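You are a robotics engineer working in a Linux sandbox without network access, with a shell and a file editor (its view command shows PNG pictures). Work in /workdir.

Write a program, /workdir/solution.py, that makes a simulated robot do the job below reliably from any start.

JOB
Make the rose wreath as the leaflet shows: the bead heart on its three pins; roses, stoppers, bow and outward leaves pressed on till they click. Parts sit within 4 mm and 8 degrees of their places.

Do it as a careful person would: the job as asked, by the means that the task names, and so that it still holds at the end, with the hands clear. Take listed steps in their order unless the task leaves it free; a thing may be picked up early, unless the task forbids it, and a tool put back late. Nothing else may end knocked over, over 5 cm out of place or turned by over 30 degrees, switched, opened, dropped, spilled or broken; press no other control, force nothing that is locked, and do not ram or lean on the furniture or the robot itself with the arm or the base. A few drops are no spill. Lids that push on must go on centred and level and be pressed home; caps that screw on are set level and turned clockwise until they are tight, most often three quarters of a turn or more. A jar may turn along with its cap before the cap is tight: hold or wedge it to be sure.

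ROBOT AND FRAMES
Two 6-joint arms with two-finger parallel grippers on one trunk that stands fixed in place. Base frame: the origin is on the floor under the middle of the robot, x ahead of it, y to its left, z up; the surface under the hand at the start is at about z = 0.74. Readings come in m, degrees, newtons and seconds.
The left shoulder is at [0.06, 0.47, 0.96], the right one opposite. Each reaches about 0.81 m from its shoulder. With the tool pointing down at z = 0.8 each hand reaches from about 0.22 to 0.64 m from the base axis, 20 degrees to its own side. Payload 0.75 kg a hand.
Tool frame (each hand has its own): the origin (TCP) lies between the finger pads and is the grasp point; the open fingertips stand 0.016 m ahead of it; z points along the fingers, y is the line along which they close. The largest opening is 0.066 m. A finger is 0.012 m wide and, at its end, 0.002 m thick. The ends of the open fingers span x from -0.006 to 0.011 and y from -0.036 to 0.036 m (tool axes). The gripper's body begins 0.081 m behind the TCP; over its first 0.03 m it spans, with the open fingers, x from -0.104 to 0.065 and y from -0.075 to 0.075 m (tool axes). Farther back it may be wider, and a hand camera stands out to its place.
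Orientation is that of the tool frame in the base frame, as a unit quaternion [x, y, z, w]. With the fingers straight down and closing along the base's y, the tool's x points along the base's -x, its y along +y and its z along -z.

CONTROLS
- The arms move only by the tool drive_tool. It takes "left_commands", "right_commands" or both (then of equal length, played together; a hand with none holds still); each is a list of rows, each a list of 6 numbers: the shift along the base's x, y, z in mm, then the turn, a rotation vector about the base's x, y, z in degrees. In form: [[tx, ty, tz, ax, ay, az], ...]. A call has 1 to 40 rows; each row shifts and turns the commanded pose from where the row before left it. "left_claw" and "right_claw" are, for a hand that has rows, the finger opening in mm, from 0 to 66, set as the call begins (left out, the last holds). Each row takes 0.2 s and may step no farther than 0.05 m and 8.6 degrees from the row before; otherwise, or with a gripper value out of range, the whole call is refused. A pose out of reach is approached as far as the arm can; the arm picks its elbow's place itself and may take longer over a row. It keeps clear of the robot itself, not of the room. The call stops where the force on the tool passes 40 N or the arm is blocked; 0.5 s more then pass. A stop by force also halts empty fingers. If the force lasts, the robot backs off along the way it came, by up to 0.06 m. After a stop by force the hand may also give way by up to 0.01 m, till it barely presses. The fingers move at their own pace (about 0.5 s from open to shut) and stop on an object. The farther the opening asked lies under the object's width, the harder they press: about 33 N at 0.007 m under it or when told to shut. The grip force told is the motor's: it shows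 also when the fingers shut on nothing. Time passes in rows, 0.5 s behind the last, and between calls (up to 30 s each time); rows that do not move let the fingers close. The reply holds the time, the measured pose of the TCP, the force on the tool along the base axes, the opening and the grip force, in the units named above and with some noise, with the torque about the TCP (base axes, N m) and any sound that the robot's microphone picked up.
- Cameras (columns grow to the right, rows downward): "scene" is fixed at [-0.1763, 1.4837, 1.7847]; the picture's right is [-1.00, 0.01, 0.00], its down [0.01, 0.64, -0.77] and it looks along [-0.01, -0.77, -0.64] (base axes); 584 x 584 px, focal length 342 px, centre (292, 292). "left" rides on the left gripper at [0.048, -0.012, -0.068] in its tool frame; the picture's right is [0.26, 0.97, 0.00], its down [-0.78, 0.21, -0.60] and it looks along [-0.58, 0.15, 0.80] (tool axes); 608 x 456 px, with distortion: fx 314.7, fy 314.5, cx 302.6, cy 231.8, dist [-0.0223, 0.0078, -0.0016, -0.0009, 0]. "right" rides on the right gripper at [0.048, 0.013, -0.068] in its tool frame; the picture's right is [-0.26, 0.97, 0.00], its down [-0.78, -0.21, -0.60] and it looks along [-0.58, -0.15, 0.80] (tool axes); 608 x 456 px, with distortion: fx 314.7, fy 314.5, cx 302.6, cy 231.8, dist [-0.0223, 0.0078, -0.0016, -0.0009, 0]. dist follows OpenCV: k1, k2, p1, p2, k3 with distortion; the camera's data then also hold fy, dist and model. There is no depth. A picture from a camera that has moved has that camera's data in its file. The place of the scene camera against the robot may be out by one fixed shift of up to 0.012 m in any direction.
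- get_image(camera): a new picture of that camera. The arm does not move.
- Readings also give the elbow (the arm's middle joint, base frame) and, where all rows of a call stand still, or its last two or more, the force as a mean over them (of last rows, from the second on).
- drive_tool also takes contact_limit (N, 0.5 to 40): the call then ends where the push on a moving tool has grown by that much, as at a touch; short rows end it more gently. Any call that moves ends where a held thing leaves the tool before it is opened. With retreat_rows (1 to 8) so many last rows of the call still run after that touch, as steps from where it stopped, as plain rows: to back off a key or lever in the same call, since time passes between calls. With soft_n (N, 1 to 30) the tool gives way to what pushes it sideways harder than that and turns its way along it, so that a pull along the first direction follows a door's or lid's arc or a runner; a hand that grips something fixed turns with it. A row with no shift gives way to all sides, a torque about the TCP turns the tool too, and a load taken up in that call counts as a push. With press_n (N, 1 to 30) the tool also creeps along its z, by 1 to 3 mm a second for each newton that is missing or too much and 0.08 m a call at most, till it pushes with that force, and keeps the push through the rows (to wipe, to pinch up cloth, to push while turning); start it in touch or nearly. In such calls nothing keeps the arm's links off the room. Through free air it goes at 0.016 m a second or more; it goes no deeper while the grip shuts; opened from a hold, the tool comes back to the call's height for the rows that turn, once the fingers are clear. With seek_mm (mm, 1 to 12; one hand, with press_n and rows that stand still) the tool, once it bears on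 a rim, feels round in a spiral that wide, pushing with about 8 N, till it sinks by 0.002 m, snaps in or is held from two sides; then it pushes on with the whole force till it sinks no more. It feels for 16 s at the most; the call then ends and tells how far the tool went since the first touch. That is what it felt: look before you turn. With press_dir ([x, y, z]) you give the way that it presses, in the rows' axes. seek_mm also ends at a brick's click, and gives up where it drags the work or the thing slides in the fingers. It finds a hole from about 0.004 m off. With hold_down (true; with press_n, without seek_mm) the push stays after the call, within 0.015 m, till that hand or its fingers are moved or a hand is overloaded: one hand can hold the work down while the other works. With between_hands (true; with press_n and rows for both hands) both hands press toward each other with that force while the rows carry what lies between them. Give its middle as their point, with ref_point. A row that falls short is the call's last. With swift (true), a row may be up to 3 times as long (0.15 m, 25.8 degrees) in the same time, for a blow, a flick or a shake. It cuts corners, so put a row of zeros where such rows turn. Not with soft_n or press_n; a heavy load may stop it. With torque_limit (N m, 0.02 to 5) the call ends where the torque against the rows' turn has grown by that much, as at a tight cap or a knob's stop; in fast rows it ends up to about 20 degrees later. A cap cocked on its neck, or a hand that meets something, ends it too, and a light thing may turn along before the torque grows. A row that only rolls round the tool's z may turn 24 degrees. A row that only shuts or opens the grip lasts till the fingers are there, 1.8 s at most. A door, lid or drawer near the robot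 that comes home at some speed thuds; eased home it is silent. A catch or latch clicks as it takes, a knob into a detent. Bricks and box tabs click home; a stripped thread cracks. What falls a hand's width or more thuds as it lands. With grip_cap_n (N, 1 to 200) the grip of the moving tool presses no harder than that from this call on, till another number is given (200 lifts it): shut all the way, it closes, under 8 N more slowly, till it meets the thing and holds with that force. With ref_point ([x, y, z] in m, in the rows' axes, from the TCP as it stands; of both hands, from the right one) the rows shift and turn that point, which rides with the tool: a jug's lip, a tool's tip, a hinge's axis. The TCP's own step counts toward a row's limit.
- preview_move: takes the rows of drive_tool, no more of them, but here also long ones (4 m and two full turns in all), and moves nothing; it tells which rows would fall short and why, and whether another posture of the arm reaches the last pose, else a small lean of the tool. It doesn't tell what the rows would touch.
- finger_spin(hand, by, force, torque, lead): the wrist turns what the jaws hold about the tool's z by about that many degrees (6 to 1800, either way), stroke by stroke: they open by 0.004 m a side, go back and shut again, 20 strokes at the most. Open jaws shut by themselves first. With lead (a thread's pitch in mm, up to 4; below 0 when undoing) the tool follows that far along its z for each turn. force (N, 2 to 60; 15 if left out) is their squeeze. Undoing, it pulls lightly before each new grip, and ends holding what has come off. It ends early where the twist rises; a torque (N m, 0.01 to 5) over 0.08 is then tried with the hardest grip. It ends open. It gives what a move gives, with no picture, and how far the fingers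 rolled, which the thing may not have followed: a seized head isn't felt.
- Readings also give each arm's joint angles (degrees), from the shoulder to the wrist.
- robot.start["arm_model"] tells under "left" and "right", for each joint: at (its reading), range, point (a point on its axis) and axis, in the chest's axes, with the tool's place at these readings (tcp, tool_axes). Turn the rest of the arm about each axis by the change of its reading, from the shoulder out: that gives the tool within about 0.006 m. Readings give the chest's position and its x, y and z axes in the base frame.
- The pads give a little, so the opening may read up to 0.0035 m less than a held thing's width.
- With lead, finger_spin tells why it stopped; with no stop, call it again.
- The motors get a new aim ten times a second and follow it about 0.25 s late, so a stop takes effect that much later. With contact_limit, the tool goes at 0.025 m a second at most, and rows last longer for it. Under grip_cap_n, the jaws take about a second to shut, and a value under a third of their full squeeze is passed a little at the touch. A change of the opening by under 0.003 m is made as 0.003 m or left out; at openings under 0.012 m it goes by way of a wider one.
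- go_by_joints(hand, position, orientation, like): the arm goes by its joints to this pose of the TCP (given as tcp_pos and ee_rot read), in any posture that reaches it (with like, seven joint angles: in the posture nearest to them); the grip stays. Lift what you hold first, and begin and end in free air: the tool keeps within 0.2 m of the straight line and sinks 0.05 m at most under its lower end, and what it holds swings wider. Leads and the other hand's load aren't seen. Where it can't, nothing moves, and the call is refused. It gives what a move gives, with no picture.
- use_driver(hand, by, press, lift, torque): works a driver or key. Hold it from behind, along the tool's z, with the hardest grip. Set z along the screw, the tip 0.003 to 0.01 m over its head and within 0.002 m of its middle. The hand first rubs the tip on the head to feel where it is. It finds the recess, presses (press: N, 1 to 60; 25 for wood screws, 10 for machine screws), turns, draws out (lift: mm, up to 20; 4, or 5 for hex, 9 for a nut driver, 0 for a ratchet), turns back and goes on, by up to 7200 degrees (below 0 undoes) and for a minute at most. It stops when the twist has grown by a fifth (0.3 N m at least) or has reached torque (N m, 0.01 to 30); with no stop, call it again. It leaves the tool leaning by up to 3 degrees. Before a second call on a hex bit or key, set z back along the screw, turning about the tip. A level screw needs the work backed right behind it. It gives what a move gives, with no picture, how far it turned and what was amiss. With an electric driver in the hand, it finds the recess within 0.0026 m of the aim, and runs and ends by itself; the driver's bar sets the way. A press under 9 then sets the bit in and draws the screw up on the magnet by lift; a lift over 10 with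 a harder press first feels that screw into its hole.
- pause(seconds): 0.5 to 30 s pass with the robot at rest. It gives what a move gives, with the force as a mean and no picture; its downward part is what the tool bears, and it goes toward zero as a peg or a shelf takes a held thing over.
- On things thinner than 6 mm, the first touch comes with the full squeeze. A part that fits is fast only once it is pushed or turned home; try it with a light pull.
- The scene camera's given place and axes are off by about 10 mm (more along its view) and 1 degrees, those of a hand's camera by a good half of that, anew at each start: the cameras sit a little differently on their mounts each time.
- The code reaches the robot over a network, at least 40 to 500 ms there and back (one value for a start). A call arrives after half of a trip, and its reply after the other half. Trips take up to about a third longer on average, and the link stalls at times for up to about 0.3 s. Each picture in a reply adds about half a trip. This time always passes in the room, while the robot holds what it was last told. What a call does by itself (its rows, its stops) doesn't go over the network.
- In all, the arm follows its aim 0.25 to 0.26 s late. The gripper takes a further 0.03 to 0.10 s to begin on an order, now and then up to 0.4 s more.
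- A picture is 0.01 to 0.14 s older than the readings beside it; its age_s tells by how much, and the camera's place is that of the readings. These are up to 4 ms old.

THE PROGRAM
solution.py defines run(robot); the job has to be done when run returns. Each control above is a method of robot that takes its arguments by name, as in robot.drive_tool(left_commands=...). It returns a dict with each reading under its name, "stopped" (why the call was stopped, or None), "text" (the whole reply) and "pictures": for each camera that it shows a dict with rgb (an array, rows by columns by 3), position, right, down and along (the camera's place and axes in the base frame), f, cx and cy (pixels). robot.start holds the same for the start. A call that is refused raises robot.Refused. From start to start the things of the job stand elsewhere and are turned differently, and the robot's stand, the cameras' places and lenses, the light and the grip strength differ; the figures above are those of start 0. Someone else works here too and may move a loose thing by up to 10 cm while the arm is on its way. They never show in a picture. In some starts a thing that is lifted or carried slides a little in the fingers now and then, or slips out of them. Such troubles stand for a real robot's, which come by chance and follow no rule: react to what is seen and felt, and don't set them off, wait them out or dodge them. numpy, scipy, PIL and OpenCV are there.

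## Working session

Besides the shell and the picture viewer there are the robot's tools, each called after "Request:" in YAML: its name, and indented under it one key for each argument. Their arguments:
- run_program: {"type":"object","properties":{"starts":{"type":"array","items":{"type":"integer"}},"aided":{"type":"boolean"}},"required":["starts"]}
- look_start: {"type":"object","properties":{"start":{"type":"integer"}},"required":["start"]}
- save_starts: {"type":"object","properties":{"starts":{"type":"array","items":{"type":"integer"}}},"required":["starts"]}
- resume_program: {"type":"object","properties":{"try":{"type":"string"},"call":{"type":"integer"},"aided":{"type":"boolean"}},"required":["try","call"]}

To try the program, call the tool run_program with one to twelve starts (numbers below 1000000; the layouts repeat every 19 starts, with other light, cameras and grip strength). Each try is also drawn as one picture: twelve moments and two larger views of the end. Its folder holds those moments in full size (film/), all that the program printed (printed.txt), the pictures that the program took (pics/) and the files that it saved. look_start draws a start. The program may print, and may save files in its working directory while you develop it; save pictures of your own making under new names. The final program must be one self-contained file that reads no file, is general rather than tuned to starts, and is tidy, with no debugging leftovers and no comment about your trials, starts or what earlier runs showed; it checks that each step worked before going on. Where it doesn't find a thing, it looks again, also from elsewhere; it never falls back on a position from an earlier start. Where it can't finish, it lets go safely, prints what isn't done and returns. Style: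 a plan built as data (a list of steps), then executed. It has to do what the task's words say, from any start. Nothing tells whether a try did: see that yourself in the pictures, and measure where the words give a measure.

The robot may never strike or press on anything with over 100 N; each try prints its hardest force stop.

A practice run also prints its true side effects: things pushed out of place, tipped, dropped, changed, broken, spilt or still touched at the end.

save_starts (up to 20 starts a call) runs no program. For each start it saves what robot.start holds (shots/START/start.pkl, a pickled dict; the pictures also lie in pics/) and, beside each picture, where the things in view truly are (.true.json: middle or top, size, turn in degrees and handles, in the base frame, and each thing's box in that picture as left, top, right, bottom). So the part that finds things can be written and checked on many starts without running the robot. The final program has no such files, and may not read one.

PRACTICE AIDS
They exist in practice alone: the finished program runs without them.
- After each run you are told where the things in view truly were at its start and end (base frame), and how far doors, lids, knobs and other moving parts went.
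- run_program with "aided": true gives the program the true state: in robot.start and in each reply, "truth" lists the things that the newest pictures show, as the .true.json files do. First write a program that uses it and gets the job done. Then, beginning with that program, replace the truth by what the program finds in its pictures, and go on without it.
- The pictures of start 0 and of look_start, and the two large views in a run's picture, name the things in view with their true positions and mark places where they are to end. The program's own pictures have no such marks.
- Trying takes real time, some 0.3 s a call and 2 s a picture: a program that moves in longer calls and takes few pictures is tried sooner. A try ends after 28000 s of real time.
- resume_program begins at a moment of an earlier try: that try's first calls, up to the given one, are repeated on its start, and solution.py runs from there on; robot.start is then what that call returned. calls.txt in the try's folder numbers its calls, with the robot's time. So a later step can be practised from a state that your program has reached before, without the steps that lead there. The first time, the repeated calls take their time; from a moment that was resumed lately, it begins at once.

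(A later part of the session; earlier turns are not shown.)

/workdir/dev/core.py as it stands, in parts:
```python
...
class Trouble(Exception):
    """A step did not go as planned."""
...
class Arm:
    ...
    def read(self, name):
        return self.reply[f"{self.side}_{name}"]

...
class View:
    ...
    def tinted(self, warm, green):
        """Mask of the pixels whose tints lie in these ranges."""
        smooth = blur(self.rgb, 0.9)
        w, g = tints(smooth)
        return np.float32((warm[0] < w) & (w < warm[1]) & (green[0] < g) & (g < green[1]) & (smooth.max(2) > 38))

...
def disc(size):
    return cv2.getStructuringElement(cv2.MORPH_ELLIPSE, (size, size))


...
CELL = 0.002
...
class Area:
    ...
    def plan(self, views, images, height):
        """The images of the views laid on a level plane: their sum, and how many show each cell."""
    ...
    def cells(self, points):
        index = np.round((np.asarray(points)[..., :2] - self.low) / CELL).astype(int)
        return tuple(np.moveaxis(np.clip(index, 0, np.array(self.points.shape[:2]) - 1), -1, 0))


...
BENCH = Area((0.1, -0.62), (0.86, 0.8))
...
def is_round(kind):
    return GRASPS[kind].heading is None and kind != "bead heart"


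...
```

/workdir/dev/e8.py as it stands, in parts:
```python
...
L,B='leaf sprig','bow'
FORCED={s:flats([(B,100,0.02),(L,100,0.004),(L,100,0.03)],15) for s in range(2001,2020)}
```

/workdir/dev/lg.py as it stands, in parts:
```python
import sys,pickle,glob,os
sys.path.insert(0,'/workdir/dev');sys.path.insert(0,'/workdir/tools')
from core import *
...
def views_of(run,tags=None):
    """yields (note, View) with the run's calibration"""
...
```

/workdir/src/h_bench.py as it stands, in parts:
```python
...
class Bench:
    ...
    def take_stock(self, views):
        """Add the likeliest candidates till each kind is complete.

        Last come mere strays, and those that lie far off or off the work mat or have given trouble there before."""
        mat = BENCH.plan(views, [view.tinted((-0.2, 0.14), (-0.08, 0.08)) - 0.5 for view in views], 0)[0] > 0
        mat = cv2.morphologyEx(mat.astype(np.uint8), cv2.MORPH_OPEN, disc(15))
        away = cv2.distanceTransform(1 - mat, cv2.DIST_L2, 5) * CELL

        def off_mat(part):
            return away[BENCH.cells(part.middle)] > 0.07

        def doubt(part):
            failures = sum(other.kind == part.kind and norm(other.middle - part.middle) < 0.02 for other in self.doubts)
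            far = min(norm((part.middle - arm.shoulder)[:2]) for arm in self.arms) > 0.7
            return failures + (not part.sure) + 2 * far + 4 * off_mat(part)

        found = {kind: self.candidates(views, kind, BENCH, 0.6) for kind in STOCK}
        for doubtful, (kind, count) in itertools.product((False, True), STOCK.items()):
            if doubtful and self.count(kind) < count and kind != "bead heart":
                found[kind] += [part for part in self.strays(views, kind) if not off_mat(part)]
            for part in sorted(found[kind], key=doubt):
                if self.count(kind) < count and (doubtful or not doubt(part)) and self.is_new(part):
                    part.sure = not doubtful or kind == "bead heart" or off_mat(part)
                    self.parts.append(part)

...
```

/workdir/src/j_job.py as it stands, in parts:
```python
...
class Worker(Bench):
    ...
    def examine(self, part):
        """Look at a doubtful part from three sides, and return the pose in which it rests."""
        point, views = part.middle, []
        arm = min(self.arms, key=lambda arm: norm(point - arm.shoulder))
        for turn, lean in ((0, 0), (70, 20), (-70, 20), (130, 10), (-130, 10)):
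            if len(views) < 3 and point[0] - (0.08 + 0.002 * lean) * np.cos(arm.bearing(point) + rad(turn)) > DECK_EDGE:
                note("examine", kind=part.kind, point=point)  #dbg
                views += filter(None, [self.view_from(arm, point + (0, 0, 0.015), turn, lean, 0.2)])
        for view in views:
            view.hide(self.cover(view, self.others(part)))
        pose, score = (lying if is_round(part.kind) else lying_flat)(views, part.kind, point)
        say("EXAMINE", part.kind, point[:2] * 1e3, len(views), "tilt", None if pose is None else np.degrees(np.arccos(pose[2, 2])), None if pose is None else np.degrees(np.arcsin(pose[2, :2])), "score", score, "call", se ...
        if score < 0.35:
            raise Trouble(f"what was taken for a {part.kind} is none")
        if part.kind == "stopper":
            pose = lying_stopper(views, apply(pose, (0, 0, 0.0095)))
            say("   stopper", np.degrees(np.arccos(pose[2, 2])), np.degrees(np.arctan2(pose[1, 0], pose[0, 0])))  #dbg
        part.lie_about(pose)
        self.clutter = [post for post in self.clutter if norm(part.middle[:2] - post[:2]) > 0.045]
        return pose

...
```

```bash
cd /workdir; grep "^survey" runs/035_start2004/out.txt | sed -n '3,4p' | grep -o "'bow': [^s]*"; python3 - <<'E'
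import sys;sys.path.insert(0,'/workdir/dev')
from lg import *
V,arms,form=views_of('035_start2004',('survey',))
views=V[16:24]
mat = BENCH.plan(views, [view.tinted((-0.2, 0.14), (-0.08, 0.08)) - 0.5 for view in views], 0)[0] > 0
mat = cv2.morphologyEx(mat.astype(np.uint8), cv2.MORPH_OPEN, disc(15))
away = cv2.distanceTransform(1 - mat, cv2.DIST_L2, 5) * CELL
print('distance from mat',away[BENCH.cells(np.array([0.27,-0.51]))])
sys.path.insert(0,'/tmp');from ed import *
sub('src/h_bench.py','''part.sure = not doubtful or kind == "bead heart" or off_mat(part)''','''part.sure = not doubtful or kind == "bead heart" or (is_round(kind) and off_mat(part))''')
sub('src/j_job.py','''        if score < 0.35:
            raise Trouble(f"what was''','''        if score < (0.35 if is_round(part.kind) else 0.55):
            raise Trouble(f"what was''')
s=open('dev/e8.py').read();s=s.replace("for s in range(2001,2020)}","for s in (2004,)}");open('dev/e8.py','w').write(s)
E
python3 dev/build.py dev/rec.py dev/e8.py; awk '/^leaf sprig \[140.7, 97.9\]/{f=1} f' runs/033_start96/out.txt | head -9 | cut -c1-200;  awk '/^bead heart \[/{f=1} f' runs/033_start93/out.txt | head -16 | cut -c1-200
```

```text
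'bow': [[272, -511]], '
'bow': [[272, -511]], '
distance from mat 0.10472559
leaf sprig [140.7, 97.9] left from [571.92, 308.51] cost 4.83 lean 16.0 via None call 589
   inspect [-0.85, 0.46] 0.94 92
   at [-0.48, 0.16, -1.43] 0.6 
   shut [-0.05, 2.18, 0.17] [0.18, -0.0, -2.26] 0.7 w 10.9 g 26.7 grip [3.94, 0.35, 21.09]
   roll -4.59 [0.59, 0.74, 0.78, 0.83, 0.78, 0.73, 0.63, 0.54, 0.5, 0.4]
leaf sprig: the leaf sprig can't be put there as it is held
TROUBLE the leaf sprig can't be put there as it is held call 608 [(None, 'snap', 0.066, [0.298, -0.074, 1.026]), (None, 'snap', 0.0109, [0.365, 0.04, 0.902])]
   form [-1.23, 0.02] -1.04 q 0.9 567
survey {'red rose': [], 'cream rose': [], 'pink rose': [], 'bead heart': [], 'leaf sprig': [[263, 109], [693, 440], [236, 220], [569, 310]], 'bow': [[275, -140]], 'stopper': []} [0.67, -0.01] 360
bead heart [0.0, 0.0] left from [330.97, 429.03] cost 6.02 lean 7.0 via None call 528
   inspect [-1.49, -0.69] 0.86 336
   at [-0.54, -0.66, 0.77] 1 
   at [-0.73, 0.39, 0.05] 1 
   shut [-0.26, -0.5, 0.16] [0.12, 0.19, 0.31] 0.86 w 13.0 g 26.1 grip [40.83, -72.64, 28.05]
   held [-0.05, -0.0, 0.07] [-0.0, 0.0, 0.0] q 0.87 0.87 182 w 13.0
   watch [0.48, 2.4, 8.82] [-6.44, -0.92, 0.61] q 0.82 584
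   form [-1.09, 1.69] 0.8 q 0.9 140
     seen [[-2.84, 3.51, 41.04], [-1.08, 4.11, 63.27], [-3.77, 5.34, 42.7]]
     lower 30.0 [[0.91, 3.04, 30.43], [0.32, 1.8, 31.28], [1.56, 1.82, 31.04]] [0.37, -0.4, 0.9]
   watch [0.26, 2.43, 8.75] [-6.44, -1.12, 0.77] q 0.84 577
   form [0.24, -0.17] 0.86 q 0.88 89
     seen [[0.68, 3.16, 30.38], [0.34, 2.44, 31.28], [1.05, 2.46, 30.25]]
     lower 24.0 [[1.11, 2.66, 24.41], [0.54, 1.47, 24.43], [1.72, 1.49, 24.34]] [0.26, 0.0, 0.68]
     lower 24.0 [[-0.6, 0.92, 22.99], [-0.45, 1.23, 23.24], [-0.76, 1.23, 22.71]] [-0.79, 1.49, 0.58]
     lower 9.0 [[-0.39, -1.14, 9.08], [-0.26, -0.88, 8.96], [-0.52, -0.88, 9.11]] [0.39, 0.54, 1.16]
```

```bash
cd /workdir; ls; wc -l src/*.py; cat dev/e8.py; cat dev/final.py; cat dev/build.py
```

```text
dev
pics
runs
shots
solution.py
src
start0
tools
view
    98 src/a_base.py
   171 src/b_arm.py
   118 src/c_view.py
   121 src/d_calib.py
    76 src/e_shapes.py
   251 src/f_find.py
   141 src/g_room.py
   305 src/h_bench.py
   644 src/j_job.py
    31 src/p_plan.py
  1956 total
def force(S):
    pass
def go(robot):
    S=this_start()
    if S in FORCED: FORCED[S]()
    do0=Worker.do
    def do(w,step):
        ok=do0(w,step)
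        if not ok: say('FAILED',step.kind)
        robot.save(); return ok
    Worker.do=do
    real_run(robot); w=WORKERS[-1]
    for arm in w.arms:
        for turn,lean in((0,0),(0,25)):
            note('final',form=w.form,slots=[(p.kind,p.slot) for p in w.parts]);w.view_from(arm,apply(w.form,(0.01,0,0.03)),turn,lean,0.3)
    for a in list(w.busy): w.park(a)
def tip_tests(w,tests):
    for kind,tilt,drop in tests:
      try:
        grasp=GRASPS[kind];look=LOOKS[kind];best=None
        ways=np.array([pinching((0,0,grasp.height+0.002),rad(h),rad(l)) for h in([0] if is_round(kind) else (0,180) if kind=='leaf sprig' else (90,270)) for l in range(-60,61,6)])
        obstacles=w.obstacles();spots=w.free_spots([(0,0,0.05,0)],obstacles,0.28)[::5][:20]
        for part in [p for p in w.parts if p.kind==kind and not getattr(p,'used',0)]:
            ob=w.obstacles(part)
            for arm in w.arms:
                tools=part.pose@turns(24 if is_round(kind) else 1)[:,None]@ways;pick=effort(arm,tools,grasp.opening,ob)
                for k in np.flatnonzero(np.isfinite(pick.min(0))):
                    for sg in(1,-1):
                        R=frame(Rotation.from_rotvec(ways[k][:3,1]*rad(tilt)*sg).as_matrix());low=apply(R,np.vstack(look.pieces))[:,2].min()
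                        if kind=='leaf sprig' and R[2,0]>0: continue
                        poses=np.array([frame(pos=s[:3,3]) for s in spots])[:,None]@turns(12)@raised(R,-low+drop)
                        c=effort(arm,poses@ways[k],grasp.opening,obstacles);tot=c.min()+pick[:,k].min()
                        if best is None or tot<best[0]: best=(tot,arm,part,tools[pick[:,k].argmin(),k],poses.reshape(-1,4,4)[c.argmin()],ways[k])
        say('TEST',kind,tilt,drop,best and best[0])
        if best is None or not np.isfinite(best[0]): continue
        _,arm,part,tool,pose,way=best
        held=w.pick(arm,part,tool)
        if held is None: continue
        goal=pose@way
        w.travel(arm,raised(goal,0.05),hang=0.05);arm.glide(raised(goal,0.012),0.01);arm.glide(raised(goal,0.003),0.005,rest=3)
        say('  at',(arm.pose-goal)[:3,3]*1e3,np.degrees(turn_between(goal,arm.pose)),'q',np.degrees(arm.joints),'lean',np.degrees(np.arccos(-tool[2,2])),np.degrees(np.arccos(-goal[2,2])))
        w.let_go(arm,0.066);part.pose=level(*apply(pose,(0,0,0.02))[:2],TABLE,0);part.used=1
        T=[t for t in w.robot.truth or [] if norm(np.array(t['centre'][:2])-part.pose[:2,3])<0.06];say('  truth',[(t['name'],t['centre'],t['size'],t['yaw']) for t in T],arm.sounds[-8:])
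        w.robot.save()
      except Trouble as t:
        say('TROUBLE',str(t));w.free_hands()
def tipping(tests):
    def f():
        c0=Worker.calibrate
        def calibrate(w):
            c0(w);w.survey();tip_tests(w,tests)
        Worker.calibrate=calibrate
    return f
def masked_leaves():
    PLAN[:]=PLAN[15:]
    h0=holds;rng=np.random.default_rng(this_start())
    def h(kind):
        ways,costs=h0(kind)
        if kind=='leaf sprig': costs=costs+8*((ways@[0.0475,0,-0.0678,1])[:,0]>-0.062)
        return ways,costs
    globals()['holds']=h;globals()['RELAY_COST']=25
    p0=Worker.present
    def present(w,held):
        d=rng.uniform(-8,8);say('   perturb',d);held.first_grip=held.grip=held.rolled=held.first_grip@level(0,0,0,rad(d));p0(w,held)
    Worker.present=present
def only_stoppers(tests):
    def f():
        tipping(tests)();PLAN[:]=PLAN[12:15]
    return f
def staged():
    masked_leaves();PLAN[:]=PLAN[:2]
    s0=show
    def sh(tag,held,seat):
        s0(tag,held,seat);note('stage',name=tag);held.arm.robot.get_image(camera=held.arm.side)
    globals()['show']=sh
    def let_go(w,arm,opening):
        arm.relax();note('stage',name='relaxed');arm.look()
        arm.send([],rest=3,claw=opening);note('stage',name='open');arm.look()
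        w.held=None;arm.glide(hover(arm.pose),0.012)
    Worker.let_go=let_go
def flats(tests,first):
    def f():
        tipping(tests)();PLAN[:]=PLAN[first:]
    return f
L,B='leaf sprig','bow'
FORCED={s:flats([(B,100,0.02),(L,100,0.004),(L,100,0.03)],15) for s in (2004,)}
import glob,re
src=''
for p in sorted(glob.glob('/workdir/src/[a-y]_*.py')):
    lines=[l for l in open(p).read().split('\n') if not l.rstrip().endswith('#dbg')]
    src+='\n'.join(lines).strip('\n')+'\n\n\n'
open('/workdir/dev/final_out.py','w').write(src.rstrip('\n')+'\n')
import sys,glob
parts=sorted(glob.glob('/workdir/src/[a-y]_*.py'))
src=''.join(open(p).read() for p in parts)
open('/workdir/dev/core.py','w').write(src)
extra=''.join(open(p).read() for p in sys.argv[1:])
open('/workdir/solution.py','w').write(src+extra)
```

```bash
cd /workdir; python3 dev/final.py; wc dev/final_out.py; awk 'length>120{print FILENAME": "FNR": "length}' dev/final_out.py; python3 -m pyflakes dev/final_out.py 2>&1 | head; sed -n 1,420p dev/final_out.py
```

```text
 1908 12115 96542 dev/final_out.py
python3.13: No module named pyflakes
import contextlib
import functools
import itertools
from collections import Counter, namedtuple

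import cv2
import numpy as np
from scipy.ndimage import map_coordinates
from scipy.optimize import least_squares
from scipy.spatial import ConvexHull
from scipy.spatial.transform import Rotation

TABLE = 0.74
HANDS = ("left", "right")
inv = np.linalg.inv
norm = np.linalg.norm
rad = np.radians


class Trouble(Exception):
    """A step did not go as planned."""


FAULTS = (Trouble, ValueError, cv2.error)  # the last two come of a picture that shows nothing of what is fitted to it


# ---------------------------------------------------------------- poses

def rot_about(axis, angle):
    i, j = (axis + 1) % 3, (axis + 2) % 3
    m = np.zeros(np.shape(angle) + (3, 3))
    m[..., axis, axis] = 1
    m[..., i, i] = m[..., j, j] = np.cos(angle)
    m[..., j, i], m[..., i, j] = np.sin(angle), -np.sin(angle)
    return m


rot_x, rot_y, rot_z = (functools.partial(rot_about, axis) for axis in range(3))


def frame(rot=np.eye(3), pos=(0, 0, 0)):
    m = np.zeros(rot.shape[:-2] + (4, 4))
    m[..., :3, :3], m[..., :3, 3], m[..., 3, 3] = rot, pos, 1
    return m


def twist(v):
    """The pose with shift v[:3] and rotation vector v[3:]."""
    return frame(cv2.Rodrigues(np.array(v[3:6], float))[0], v[:3])


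def turn_between(a, b):
    """Rotation vector, in base axes, that turns pose a into pose b."""
    return Rotation.from_matrix(b[:3, :3] @ a[:3, :3].T).as_rotvec()


def distance(a, b):
    return norm(a[:3, 3] - b[:3, 3])


def level(x, y, z, yaw):
    return frame(rot_z(yaw), (x, y, z))


def shifted(m, d):
    return frame(m[:3, :3], m[:3, 3] + d)


def raised(m, dz):
    return shifted(m, (0, 0, dz))


def apply(m, points):
    return np.asarray(points) @ m[:3, :3].T + m[:3, 3]


def yaw_of(m):
    return np.arctan2(m[1, 0] - m[0, 1], m[0, 0] + m[1, 1])


def tool_pose(pos, heading, lean, roll=0.0):
    """Fingers down, the camera looking along heading, the fingertips swung that way by lean and sideways by roll."""
    return frame(rot_z(heading) @ rot_y(np.pi - lean) @ rot_x(roll), pos)


def box(xs, ys, zs):
    """The points of a grid, from millimetres."""
    return np.array(list(itertools.product(xs, ys, zs))) / 1000


def circle(radius, z=0.0, n=24):
    a = np.arange(n) * 2 * np.pi / n
    return np.c_[radius * np.cos(a), radius * np.sin(a), np.full(n, z)]


# ---------------------------------------------------------------- arms

class Arm:
    """One arm: its kinematics, their calibration, and motion that allows for soft joints with friction.

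    Joint vectors q are the motors' readings: pan, shoulder, elbow, roll, pitch, spin.
    Poses are true ones unless a name says otherwise."""

    UPPER, CRANK, FORE, HAND = np.hypot(0.3, 0.05955), np.arctan2(0.05955, 0.3), 0.3, 0.1997
    LOW, HIGH = rad([-170, -100, 22, -120, 7, -174]), rad([170, 70, 172, 120, 124, 174])
    PLAY = rad([0.21, 0.62, 0.42, 0.08, 0.04, 0.22])
    STIFFNESS = np.array([43, 265, 227, 10.4, 37, 10.4])

    def __init__(self, robot, side):
        self.robot, self.side, self.reply = robot, side, robot.start
        model = robot.start["arm_model"][side]
        self.shoulder = np.array(robot.start["chest position"]) + model["point"][1]
        told = frame(Rotation.from_matrix(np.transpose(model["tool_axes"])).as_matrix(), robot.start[side + "_tcp_pos"])
        self.told_mount = inv(told) @ camera_pose(robot.start["pictures"][side])
        self.mat_colour = mat_colour(robot.start["pictures"][side]["rgb"])
        self.play, self.sent, self.sounds = np.zeros(6), self.joints, ""
        self.set_errors(np.zeros(18))

    def set_errors(self, errors):
        """Camera mount (6), joint zeros (6) and the place of the arm's foot (6)."""
        self.errors = errors
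        self.mount = twist(np.r_[errors[:3], 0, 0, 0]) @ self.told_mount @ twist(np.r_[0, 0, 0, errors[3:6]])
        self.zeros = errors[6:12]
        self.foot = frame(pos=self.shoulder) @ twist(errors[12:]) @ frame(pos=-self.shoulder)

    def forward(self, q):
        """The pose that the motors tell at these joint angles."""
        upper = rot_z(q[..., 0]) @ rot_y(q[..., 1])
        fore = upper @ rot_y(q[..., 2])
        tool = fore @ rot_z(q[..., 3]) @ rot_y(q[..., 4]) @ rot_z(q[..., 5])
        reach = upper @ [np.sin(self.CRANK), 0, np.cos(self.CRANK)] * self.UPPER + fore[..., 2] * self.FORE
        return frame(tool, self.shoulder + reach + tool[..., 2] * self.HAND)

    def inverse(self, m, least_bend=0.0):
        """Joint angles for a told pose or an array of them. Poses too far off are drawn in toward the shoulder."""
        x, y, z = np.moveaxis(m[..., :3, 3] - m[..., :3, 2] * self.HAND - self.shoulder, -1, 0)
        cosine = (x * x + y * y + z * z - self.UPPER ** 2 - self.FORE ** 2) / (2 * self.UPPER * self.FORE)
        bend = np.arccos(np.clip(cosine, -1, np.cos(least_bend)))
        pan = np.arctan2(y, x)
        slope = np.arctan2(np.hypot(x, y), z)
        slope = slope + np.arctan2(self.UPPER * np.sin(bend), self.FORE + self.UPPER * np.cos(bend))
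        along = np.stack([np.cos(pan) * np.sin(slope), np.sin(pan) * np.sin(slope), np.cos(slope)], -1)
        across = np.stack([-np.sin(pan), np.cos(pan), 0 * pan], -1)
        r = np.stack([np.cross(across, along), across, along], -2) @ m[..., :3, :3]
        return np.stack([pan, slope - bend - self.CRANK, bend + self.CRANK, np.arctan2(r[..., 1, 2], r[..., 0, 2]),
                         np.arccos(np.clip(r[..., 2, 2], -1, 1)), np.arctan2(r[..., 2, 1], -r[..., 2, 0])], -1)

    def pose_at(self, q):
        return self.foot @ self.forward(q + self.zeros)

    def joints_for(self, m):
        return self.inverse(inv(self.foot) @ m, self.LOW[2] - self.CRANK - 0.001) - self.zeros

    def eased(self, m, bend=36):
        """The pose, drawn in as far as it takes to keep the elbow bent by so many degrees."""
        return self.foot @ self.forward(self.inverse(inv(self.foot) @ m, rad(bend)))

    def margin(self, m):
        """How far the joints stay from their limits at this pose, in radians."""
        q = self.inverse(inv(self.foot) @ m) - self.zeros
        return np.minimum(q - self.LOW, self.HIGH - q).min(-1)

    def jacobian(self, q, point):
        """How a point that rides with the tool moves, and how the tool turns, with each joint."""
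        here = self.pose_at(q)
        steps = [self.pose_at(q + d) for d in np.eye(6) * 1e-5]
        return np.array([np.r_[apply(m, point) - apply(here, point), turn_between(here, m)] for m in steps]).T / 1e-5

    def bearing(self, pos):
        return np.arctan2(pos[1] - self.shoulder[1], pos[0] - self.shoulder[0])

    def read(self, name):
        return self.reply[f"{self.side}_{name}"]

    @property
    def joints(self):
        return self.inverse(frame(Rotation.from_quat(self.read("ee_rot")).as_matrix(), self.read("tcp_pos")))

    @property
    def pose(self):
        return self.pose_at(self.joints)

    def settle(self):
        """Wait till the readings stand still: a picture taken any sooner does not match them."""
        for _ in range(5):
            before = self.read("tcp_pos")
            self.send([], rest=1)
            if norm(np.subtract(self.read("tcp_pos"), before)) < 0.0004:
                break

    def look(self):
        self.settle()
        return View(self, self.robot.get_image(camera=self.side)["pictures"][self.side])

    def send(self, commands, rest=2, claw=None):
        """Command these joint angles row by row. Returns why the call was stopped, if it was."""
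        rows, last = [], self.sent
        for q in commands:
            a, b = self.forward(last), self.forward(q)
            n = max(distance(a, b) / 0.045, norm(turn_between(a, b)) / rad(8), abs(q - last).max() / rad(12))
            poses = self.forward(np.linspace(last, q, int(n) + 2))
            for a, b in zip(poses, poses[1:]):
                rows.append(np.r_[(b - a)[:3, 3] * 1000, np.degrees(turn_between(a, b))].tolist())
            last = q
        rows += [[0.0] * 6] * rest
        self.sent = last
        options = {} if claw is None else {self.side + "_claw": float(min(claw, 0.066) * 1000)}
        for first in range(0, len(rows), 40):
            try:
                self.reply = self.robot.drive_tool(**{self.side + "_commands": rows[first:first + 40]}, **options)
            except self.robot.Refused as refusal:
                self.sent = self.joints
                raise Trouble(f"a move was refused: {refusal}") from refusal
            self.sounds += str(self.reply.get("heard") or "")
            if self.reply["stopped"]:
                self.sent, self.play = self.joints, np.zeros(6)
                break
        return self.reply["stopped"]

    def follow(self, path, trust=1.0, **options):
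        """Go through these joint angles, each joint led by its friction's play.

        Trust is how far the joints' readings tell where the last command lies: not at all while the tool presses."""
        at, commands = self.joints, []
        self.sent = self.sent + trust * (at + self.play - self.sent)
        for q in path:
            moves = abs(q - at) > rad(0.04)
            self.play, at = np.where(moves, np.sign(q - at) * self.PLAY, self.play), np.where(moves, q, at)
            commands.append(at + self.play)
        return self.send(commands, **options)

    def line(self, start, end, step):
        """Joint angles along a straight line between two poses."""
        q0, q1 = self.joints_for(start), self.joints_for(end)
        n = int(max(distance(start, end) / step, abs(q1 - q0).max() / rad(7))) + 1
        poses = self.pose_at(np.linspace(q0, q1, n + 1))
        poses[:, :3, 3] = np.linspace(start[:3, 3], end[:3, 3], n + 1)
        return list(self.joints_for(poses[1:]))

    def glide(self, pose, step=0.02, **options):
        return self.follow(self.line(self.pose, pose, step), **options)

    def steer(self, pose, point):
        """Joint angles that bring a point of the tool to where it is in this pose, with elbow and roll left alone."""
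        q, used = self.joints, [0, 1, 4, 5]
        for _ in range(2):
            here = self.pose_at(q)
            miss = np.r_[apply(pose, point) - apply(here, point), turn_between(here, pose)[2]]
            q[used] += np.linalg.solve(self.jacobian(q, point)[np.ix_([0, 1, 2, 5], used)], miss)
        return q

    def nudge(self, pose, point, **options):
        q = self.steer(pose, point)
        rows = int(norm(apply(pose, point) - apply(self.pose, point)) / 0.005) + 1
        return self.follow(np.linspace(self.joints, q, rows + 1)[1:], **options)

    def relax(self):
        """Take the command back to where the joints stand."""
        self.send([self.joints], rest=1)
        self.play = np.zeros(6)

    def load(self, point, force):
        """How far the commands have to lead the joints for this point of the tool to push down with a force."""
        return -force * self.jacobian(self.joints, point)[2] / self.STIFFNESS


# ---------------------------------------------------------------- pictures

# One finger in the tool's frame, y counted from its inner face.
FINGER = np.vstack([box((-3, 8), (0, 2.8), (16.8,)), box((-25, 22), (5, 27), (-50,)), box((-25, 22), (5, 27), (-60,))])


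def camera_pose(picture):
    axes = np.transpose([picture["right"], picture["down"], picture["along"]])
    return frame(Rotation.from_matrix(axes).as_matrix(), picture["position"])


def tints(rgb):
    """How much warmer than grey a colour is, and how much greener, whatever its brightness."""
    r, g, b = np.moveaxis(np.log(rgb + 6.0), -1, 0)
    return r - b, g - (r + b) / 2


def mat_colour(rgb):
    """The colour of the work mat: the bluest of the well-lit surfaces."""
    colours = blur(rgb.astype(np.float32), 2)[::4, ::4].reshape(-1, 3)
    warm, green = tints(colours)
    own = colours.mean(1) > 0.45 * np.percentile(colours.mean(1), 95)
    own &= warm < np.percentile(warm[own], 3) + 0.16
    own &= green < np.percentile(green[own], 10) + 0.05
    return np.median(colours[own], 0)


class View:
    """A picture of a hand camera, with the arm's joints as it was taken. The mat is grey (120) in it."""

    def __init__(self, arm, picture):
        self.arm, self.raw = arm, picture["rgb"]
        told = camera_pose(picture) @ inv(arm.told_mount)  # the camera's axes are told more exactly than the tool's
        self.joints = arm.inverse(frame(told[:3, :3], arm.read("tcp_pos")))
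        self.opening = arm.read("grip_width")
        self.focal = np.array([picture["f"], picture["fy"]])
        self.centre = np.array([picture["cx"], picture["cy"]]) - 0.5
        self.dist = np.array(picture["dist"][:4])
        self.refresh()
        fingers = [(FINGER + (0, self.opening / 2, 0)) * (1, side, 1) for side in (1, -1)]
        self.fingers = cv2.dilate(self.cover(fingers, self.tool), disc(9))
        self.hidden = self.fingers

    def hide(self, mask):
        self.hidden = self.hidden | mask

    def refresh(self):
        self.tool = self.arm.pose_at(self.joints)
        self.camera = self.tool @ self.arm.mount

    @property
    def rgb(self):
        return self.raw * (120 / self.arm.mat_colour).astype(np.float32)

    def project(self, points, camera=None):
        camera = self.camera if camera is None else camera
        p = (np.asarray(points) - camera[:3, 3]) @ camera[:3, :3]
        x, y = (np.clip(p[..., i] / np.maximum(p[..., 2], 1e-3), -9, 9) for i in (0, 1))
        k1, k2, p1, p2 = self.dist
        r2 = np.minimum(x * x + y * y, 4)
        k = 1 + k1 * r2 + k2 * r2 * r2
        bent = [x * k + 2 * p1 * x * y + p2 * (r2 + 2 * x * x), y * k + p1 * (r2 + 2 * y * y) + 2 * p2 * x * y]
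        return np.stack(bent, -1) * self.focal + self.centre

    def rays(self, pixels):
        flat = (np.reshape(pixels, (-1, 1, 2)) - self.centre) / self.focal
        flat = cv2.undistortPoints(flat, np.eye(3), self.dist).reshape(-1, 2)
        return np.c_[flat, np.ones(len(flat))] @ self.camera[:3, :3].T

    def on_plane(self, pixels, z):
        d = self.rays(pixels)
        return self.camera[:3, 3] + d * ((z - self.camera[2, 3]) / np.minimum(d[:, 2], -1e-3))[:, None]

    def inside(self, pixels, border=3):
        size = np.array(self.raw.shape[1::-1])
        return ((pixels > border) & (pixels < size - 1 - border)).all(-1)

    def cover(self, pieces, pose):
        """Mask of the pixels that these convex pieces cover."""
        mask = np.zeros(self.raw.shape[:2], np.uint8)
        for piece in pieces:
            corners = hull(self.project(apply(pose, piece)))
            cv2.fillConvexPoly(mask, np.round(corners * 16).astype(np.int32), 1, shift=4)
        return mask

    def tinted(self, warm, green):
        """Mask of the pixels whose tints lie in these ranges."""
        smooth = blur(self.rgb, 0.9)
        w, g = tints(smooth)
        return np.float32((warm[0] < w) & (w < warm[1]) & (green[0] < g) & (g < green[1]) & (smooth.max(2) > 38))

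    def coloured(self, look):
        """How far each pixel speaks for a thing, from 0 to 1. Overexposure bleaches colours, so there it is open."""
        bleached = self.tinted((look.warm[0] - 0.2, look.warm[1]), (look.green[0] - 0.03, look.green[1] + 0.15))
        return np.maximum(self.tinted(look.warm, look.green), 0.6 * bleached * (self.raw[..., 0] > 245))


def sample(image, pixels):
    pixels = np.asarray(pixels, np.float32)
    if not pixels.size:
        return np.zeros(pixels.shape[:-1] + image.shape[2:], image.dtype)
    grid = pixels.reshape(len(pixels), -1, 2)
    values = cv2.remap(image, grid[..., 0], grid[..., 1], cv2.INTER_LINEAR, borderMode=cv2.BORDER_REPLICATE)
    return values.reshape(pixels.shape[:-1] + image.shape[2:])


def disc(size):
    return cv2.getStructuringElement(cv2.MORPH_ELLIPSE, (size, size))


def blur(image, sigma):
    return cv2.GaussianBlur(image, (0, 0), sigma)


def hull(pixels):
    return cv2.convexHull(np.asarray(pixels, np.float32))[:, 0]


# ---------------------------------------------------------------- the form and the calibration on it

def mirrored(*pairs):
    return [(x / 1000, s * y / 1000) for x, y in pairs for s in ((1, -1) if y else (1,))]


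# The form's own frame: on the bench, x from the heart's tip toward its notch.
RED_PEGS = mirrored((30, 27))
CREAM_PEGS = mirrored((82, 36), (-61, 0))
PINK_PEGS = mirrored((78, 91), (27, 80), (-19, 28))
LEAF_PEGS = mirrored((140.7, 97.9), (39.3, 150.1))
BOW_PEG = (-0.126, 0.0)
PINS = mirrored((123, 0), (-46, 85))
PAD, RIM = 0.024, 0.023
ROSE_PEG_TOP, RIM_PEG_TOP, PIN_TOP = 0.044, 0.038, 0.041
GREEN_PEGS = ([(*p, PAD, ROSE_PEG_TOP) for p in RED_PEGS + CREAM_PEGS + PINK_PEGS]
              + [(*p, RIM, RIM_PEG_TOP) for p in LEAF_PEGS + [BOW_PEG]])
PAD_PEGS = len(RED_PEGS + CREAM_PEGS + PINK_PEGS)
PEG_MIDDLES = np.array([(x, y, (foot + top) / 2 - 0.0006) for x, y, foot, top in GREEN_PEGS])
PEG_SHAPES = np.array([np.vstack([circle(0.0025, foot, 12), circle(0.0025, top - 0.0035, 12), circle(0.001, top, 12)])
                       + (x, y, 0) for x, y, foot, top in GREEN_PEGS])
ERROR_SPREAD = np.r_[[0.006] * 3, [0.008] * 3, 0.02, 0.008, 0.008, 0.05, 0.05, 0.05, [0.004] * 3, 0.003, 0.003, 0.001]


def green_spots(view):
    """Small spots that are darker and greener than the ground around them, as rows of column, row and area."""
    smooth = blur(view.rgb, 0.8)
    ground = cv2.morphologyEx(smooth, cv2.MORPH_CLOSE, disc(23))
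    dark = (smooth[..., 0] < 0.62 * ground[..., 0]) & (ground[..., 0] > 45)
    count, labels, boxes, middles = cv2.connectedComponentsWithStats(np.uint8(dark))
    spots = []
    for i in range(1, count):
        x, y, w, h, area = boxes[i]
        if not 12 < area < 1200 or max(w, h) > 75 or not view.inside(np.array([[x, y], [x + w, y + h]]), 1).all():
            continue
        own = labels[y:y + h, x:x + w] == i
```

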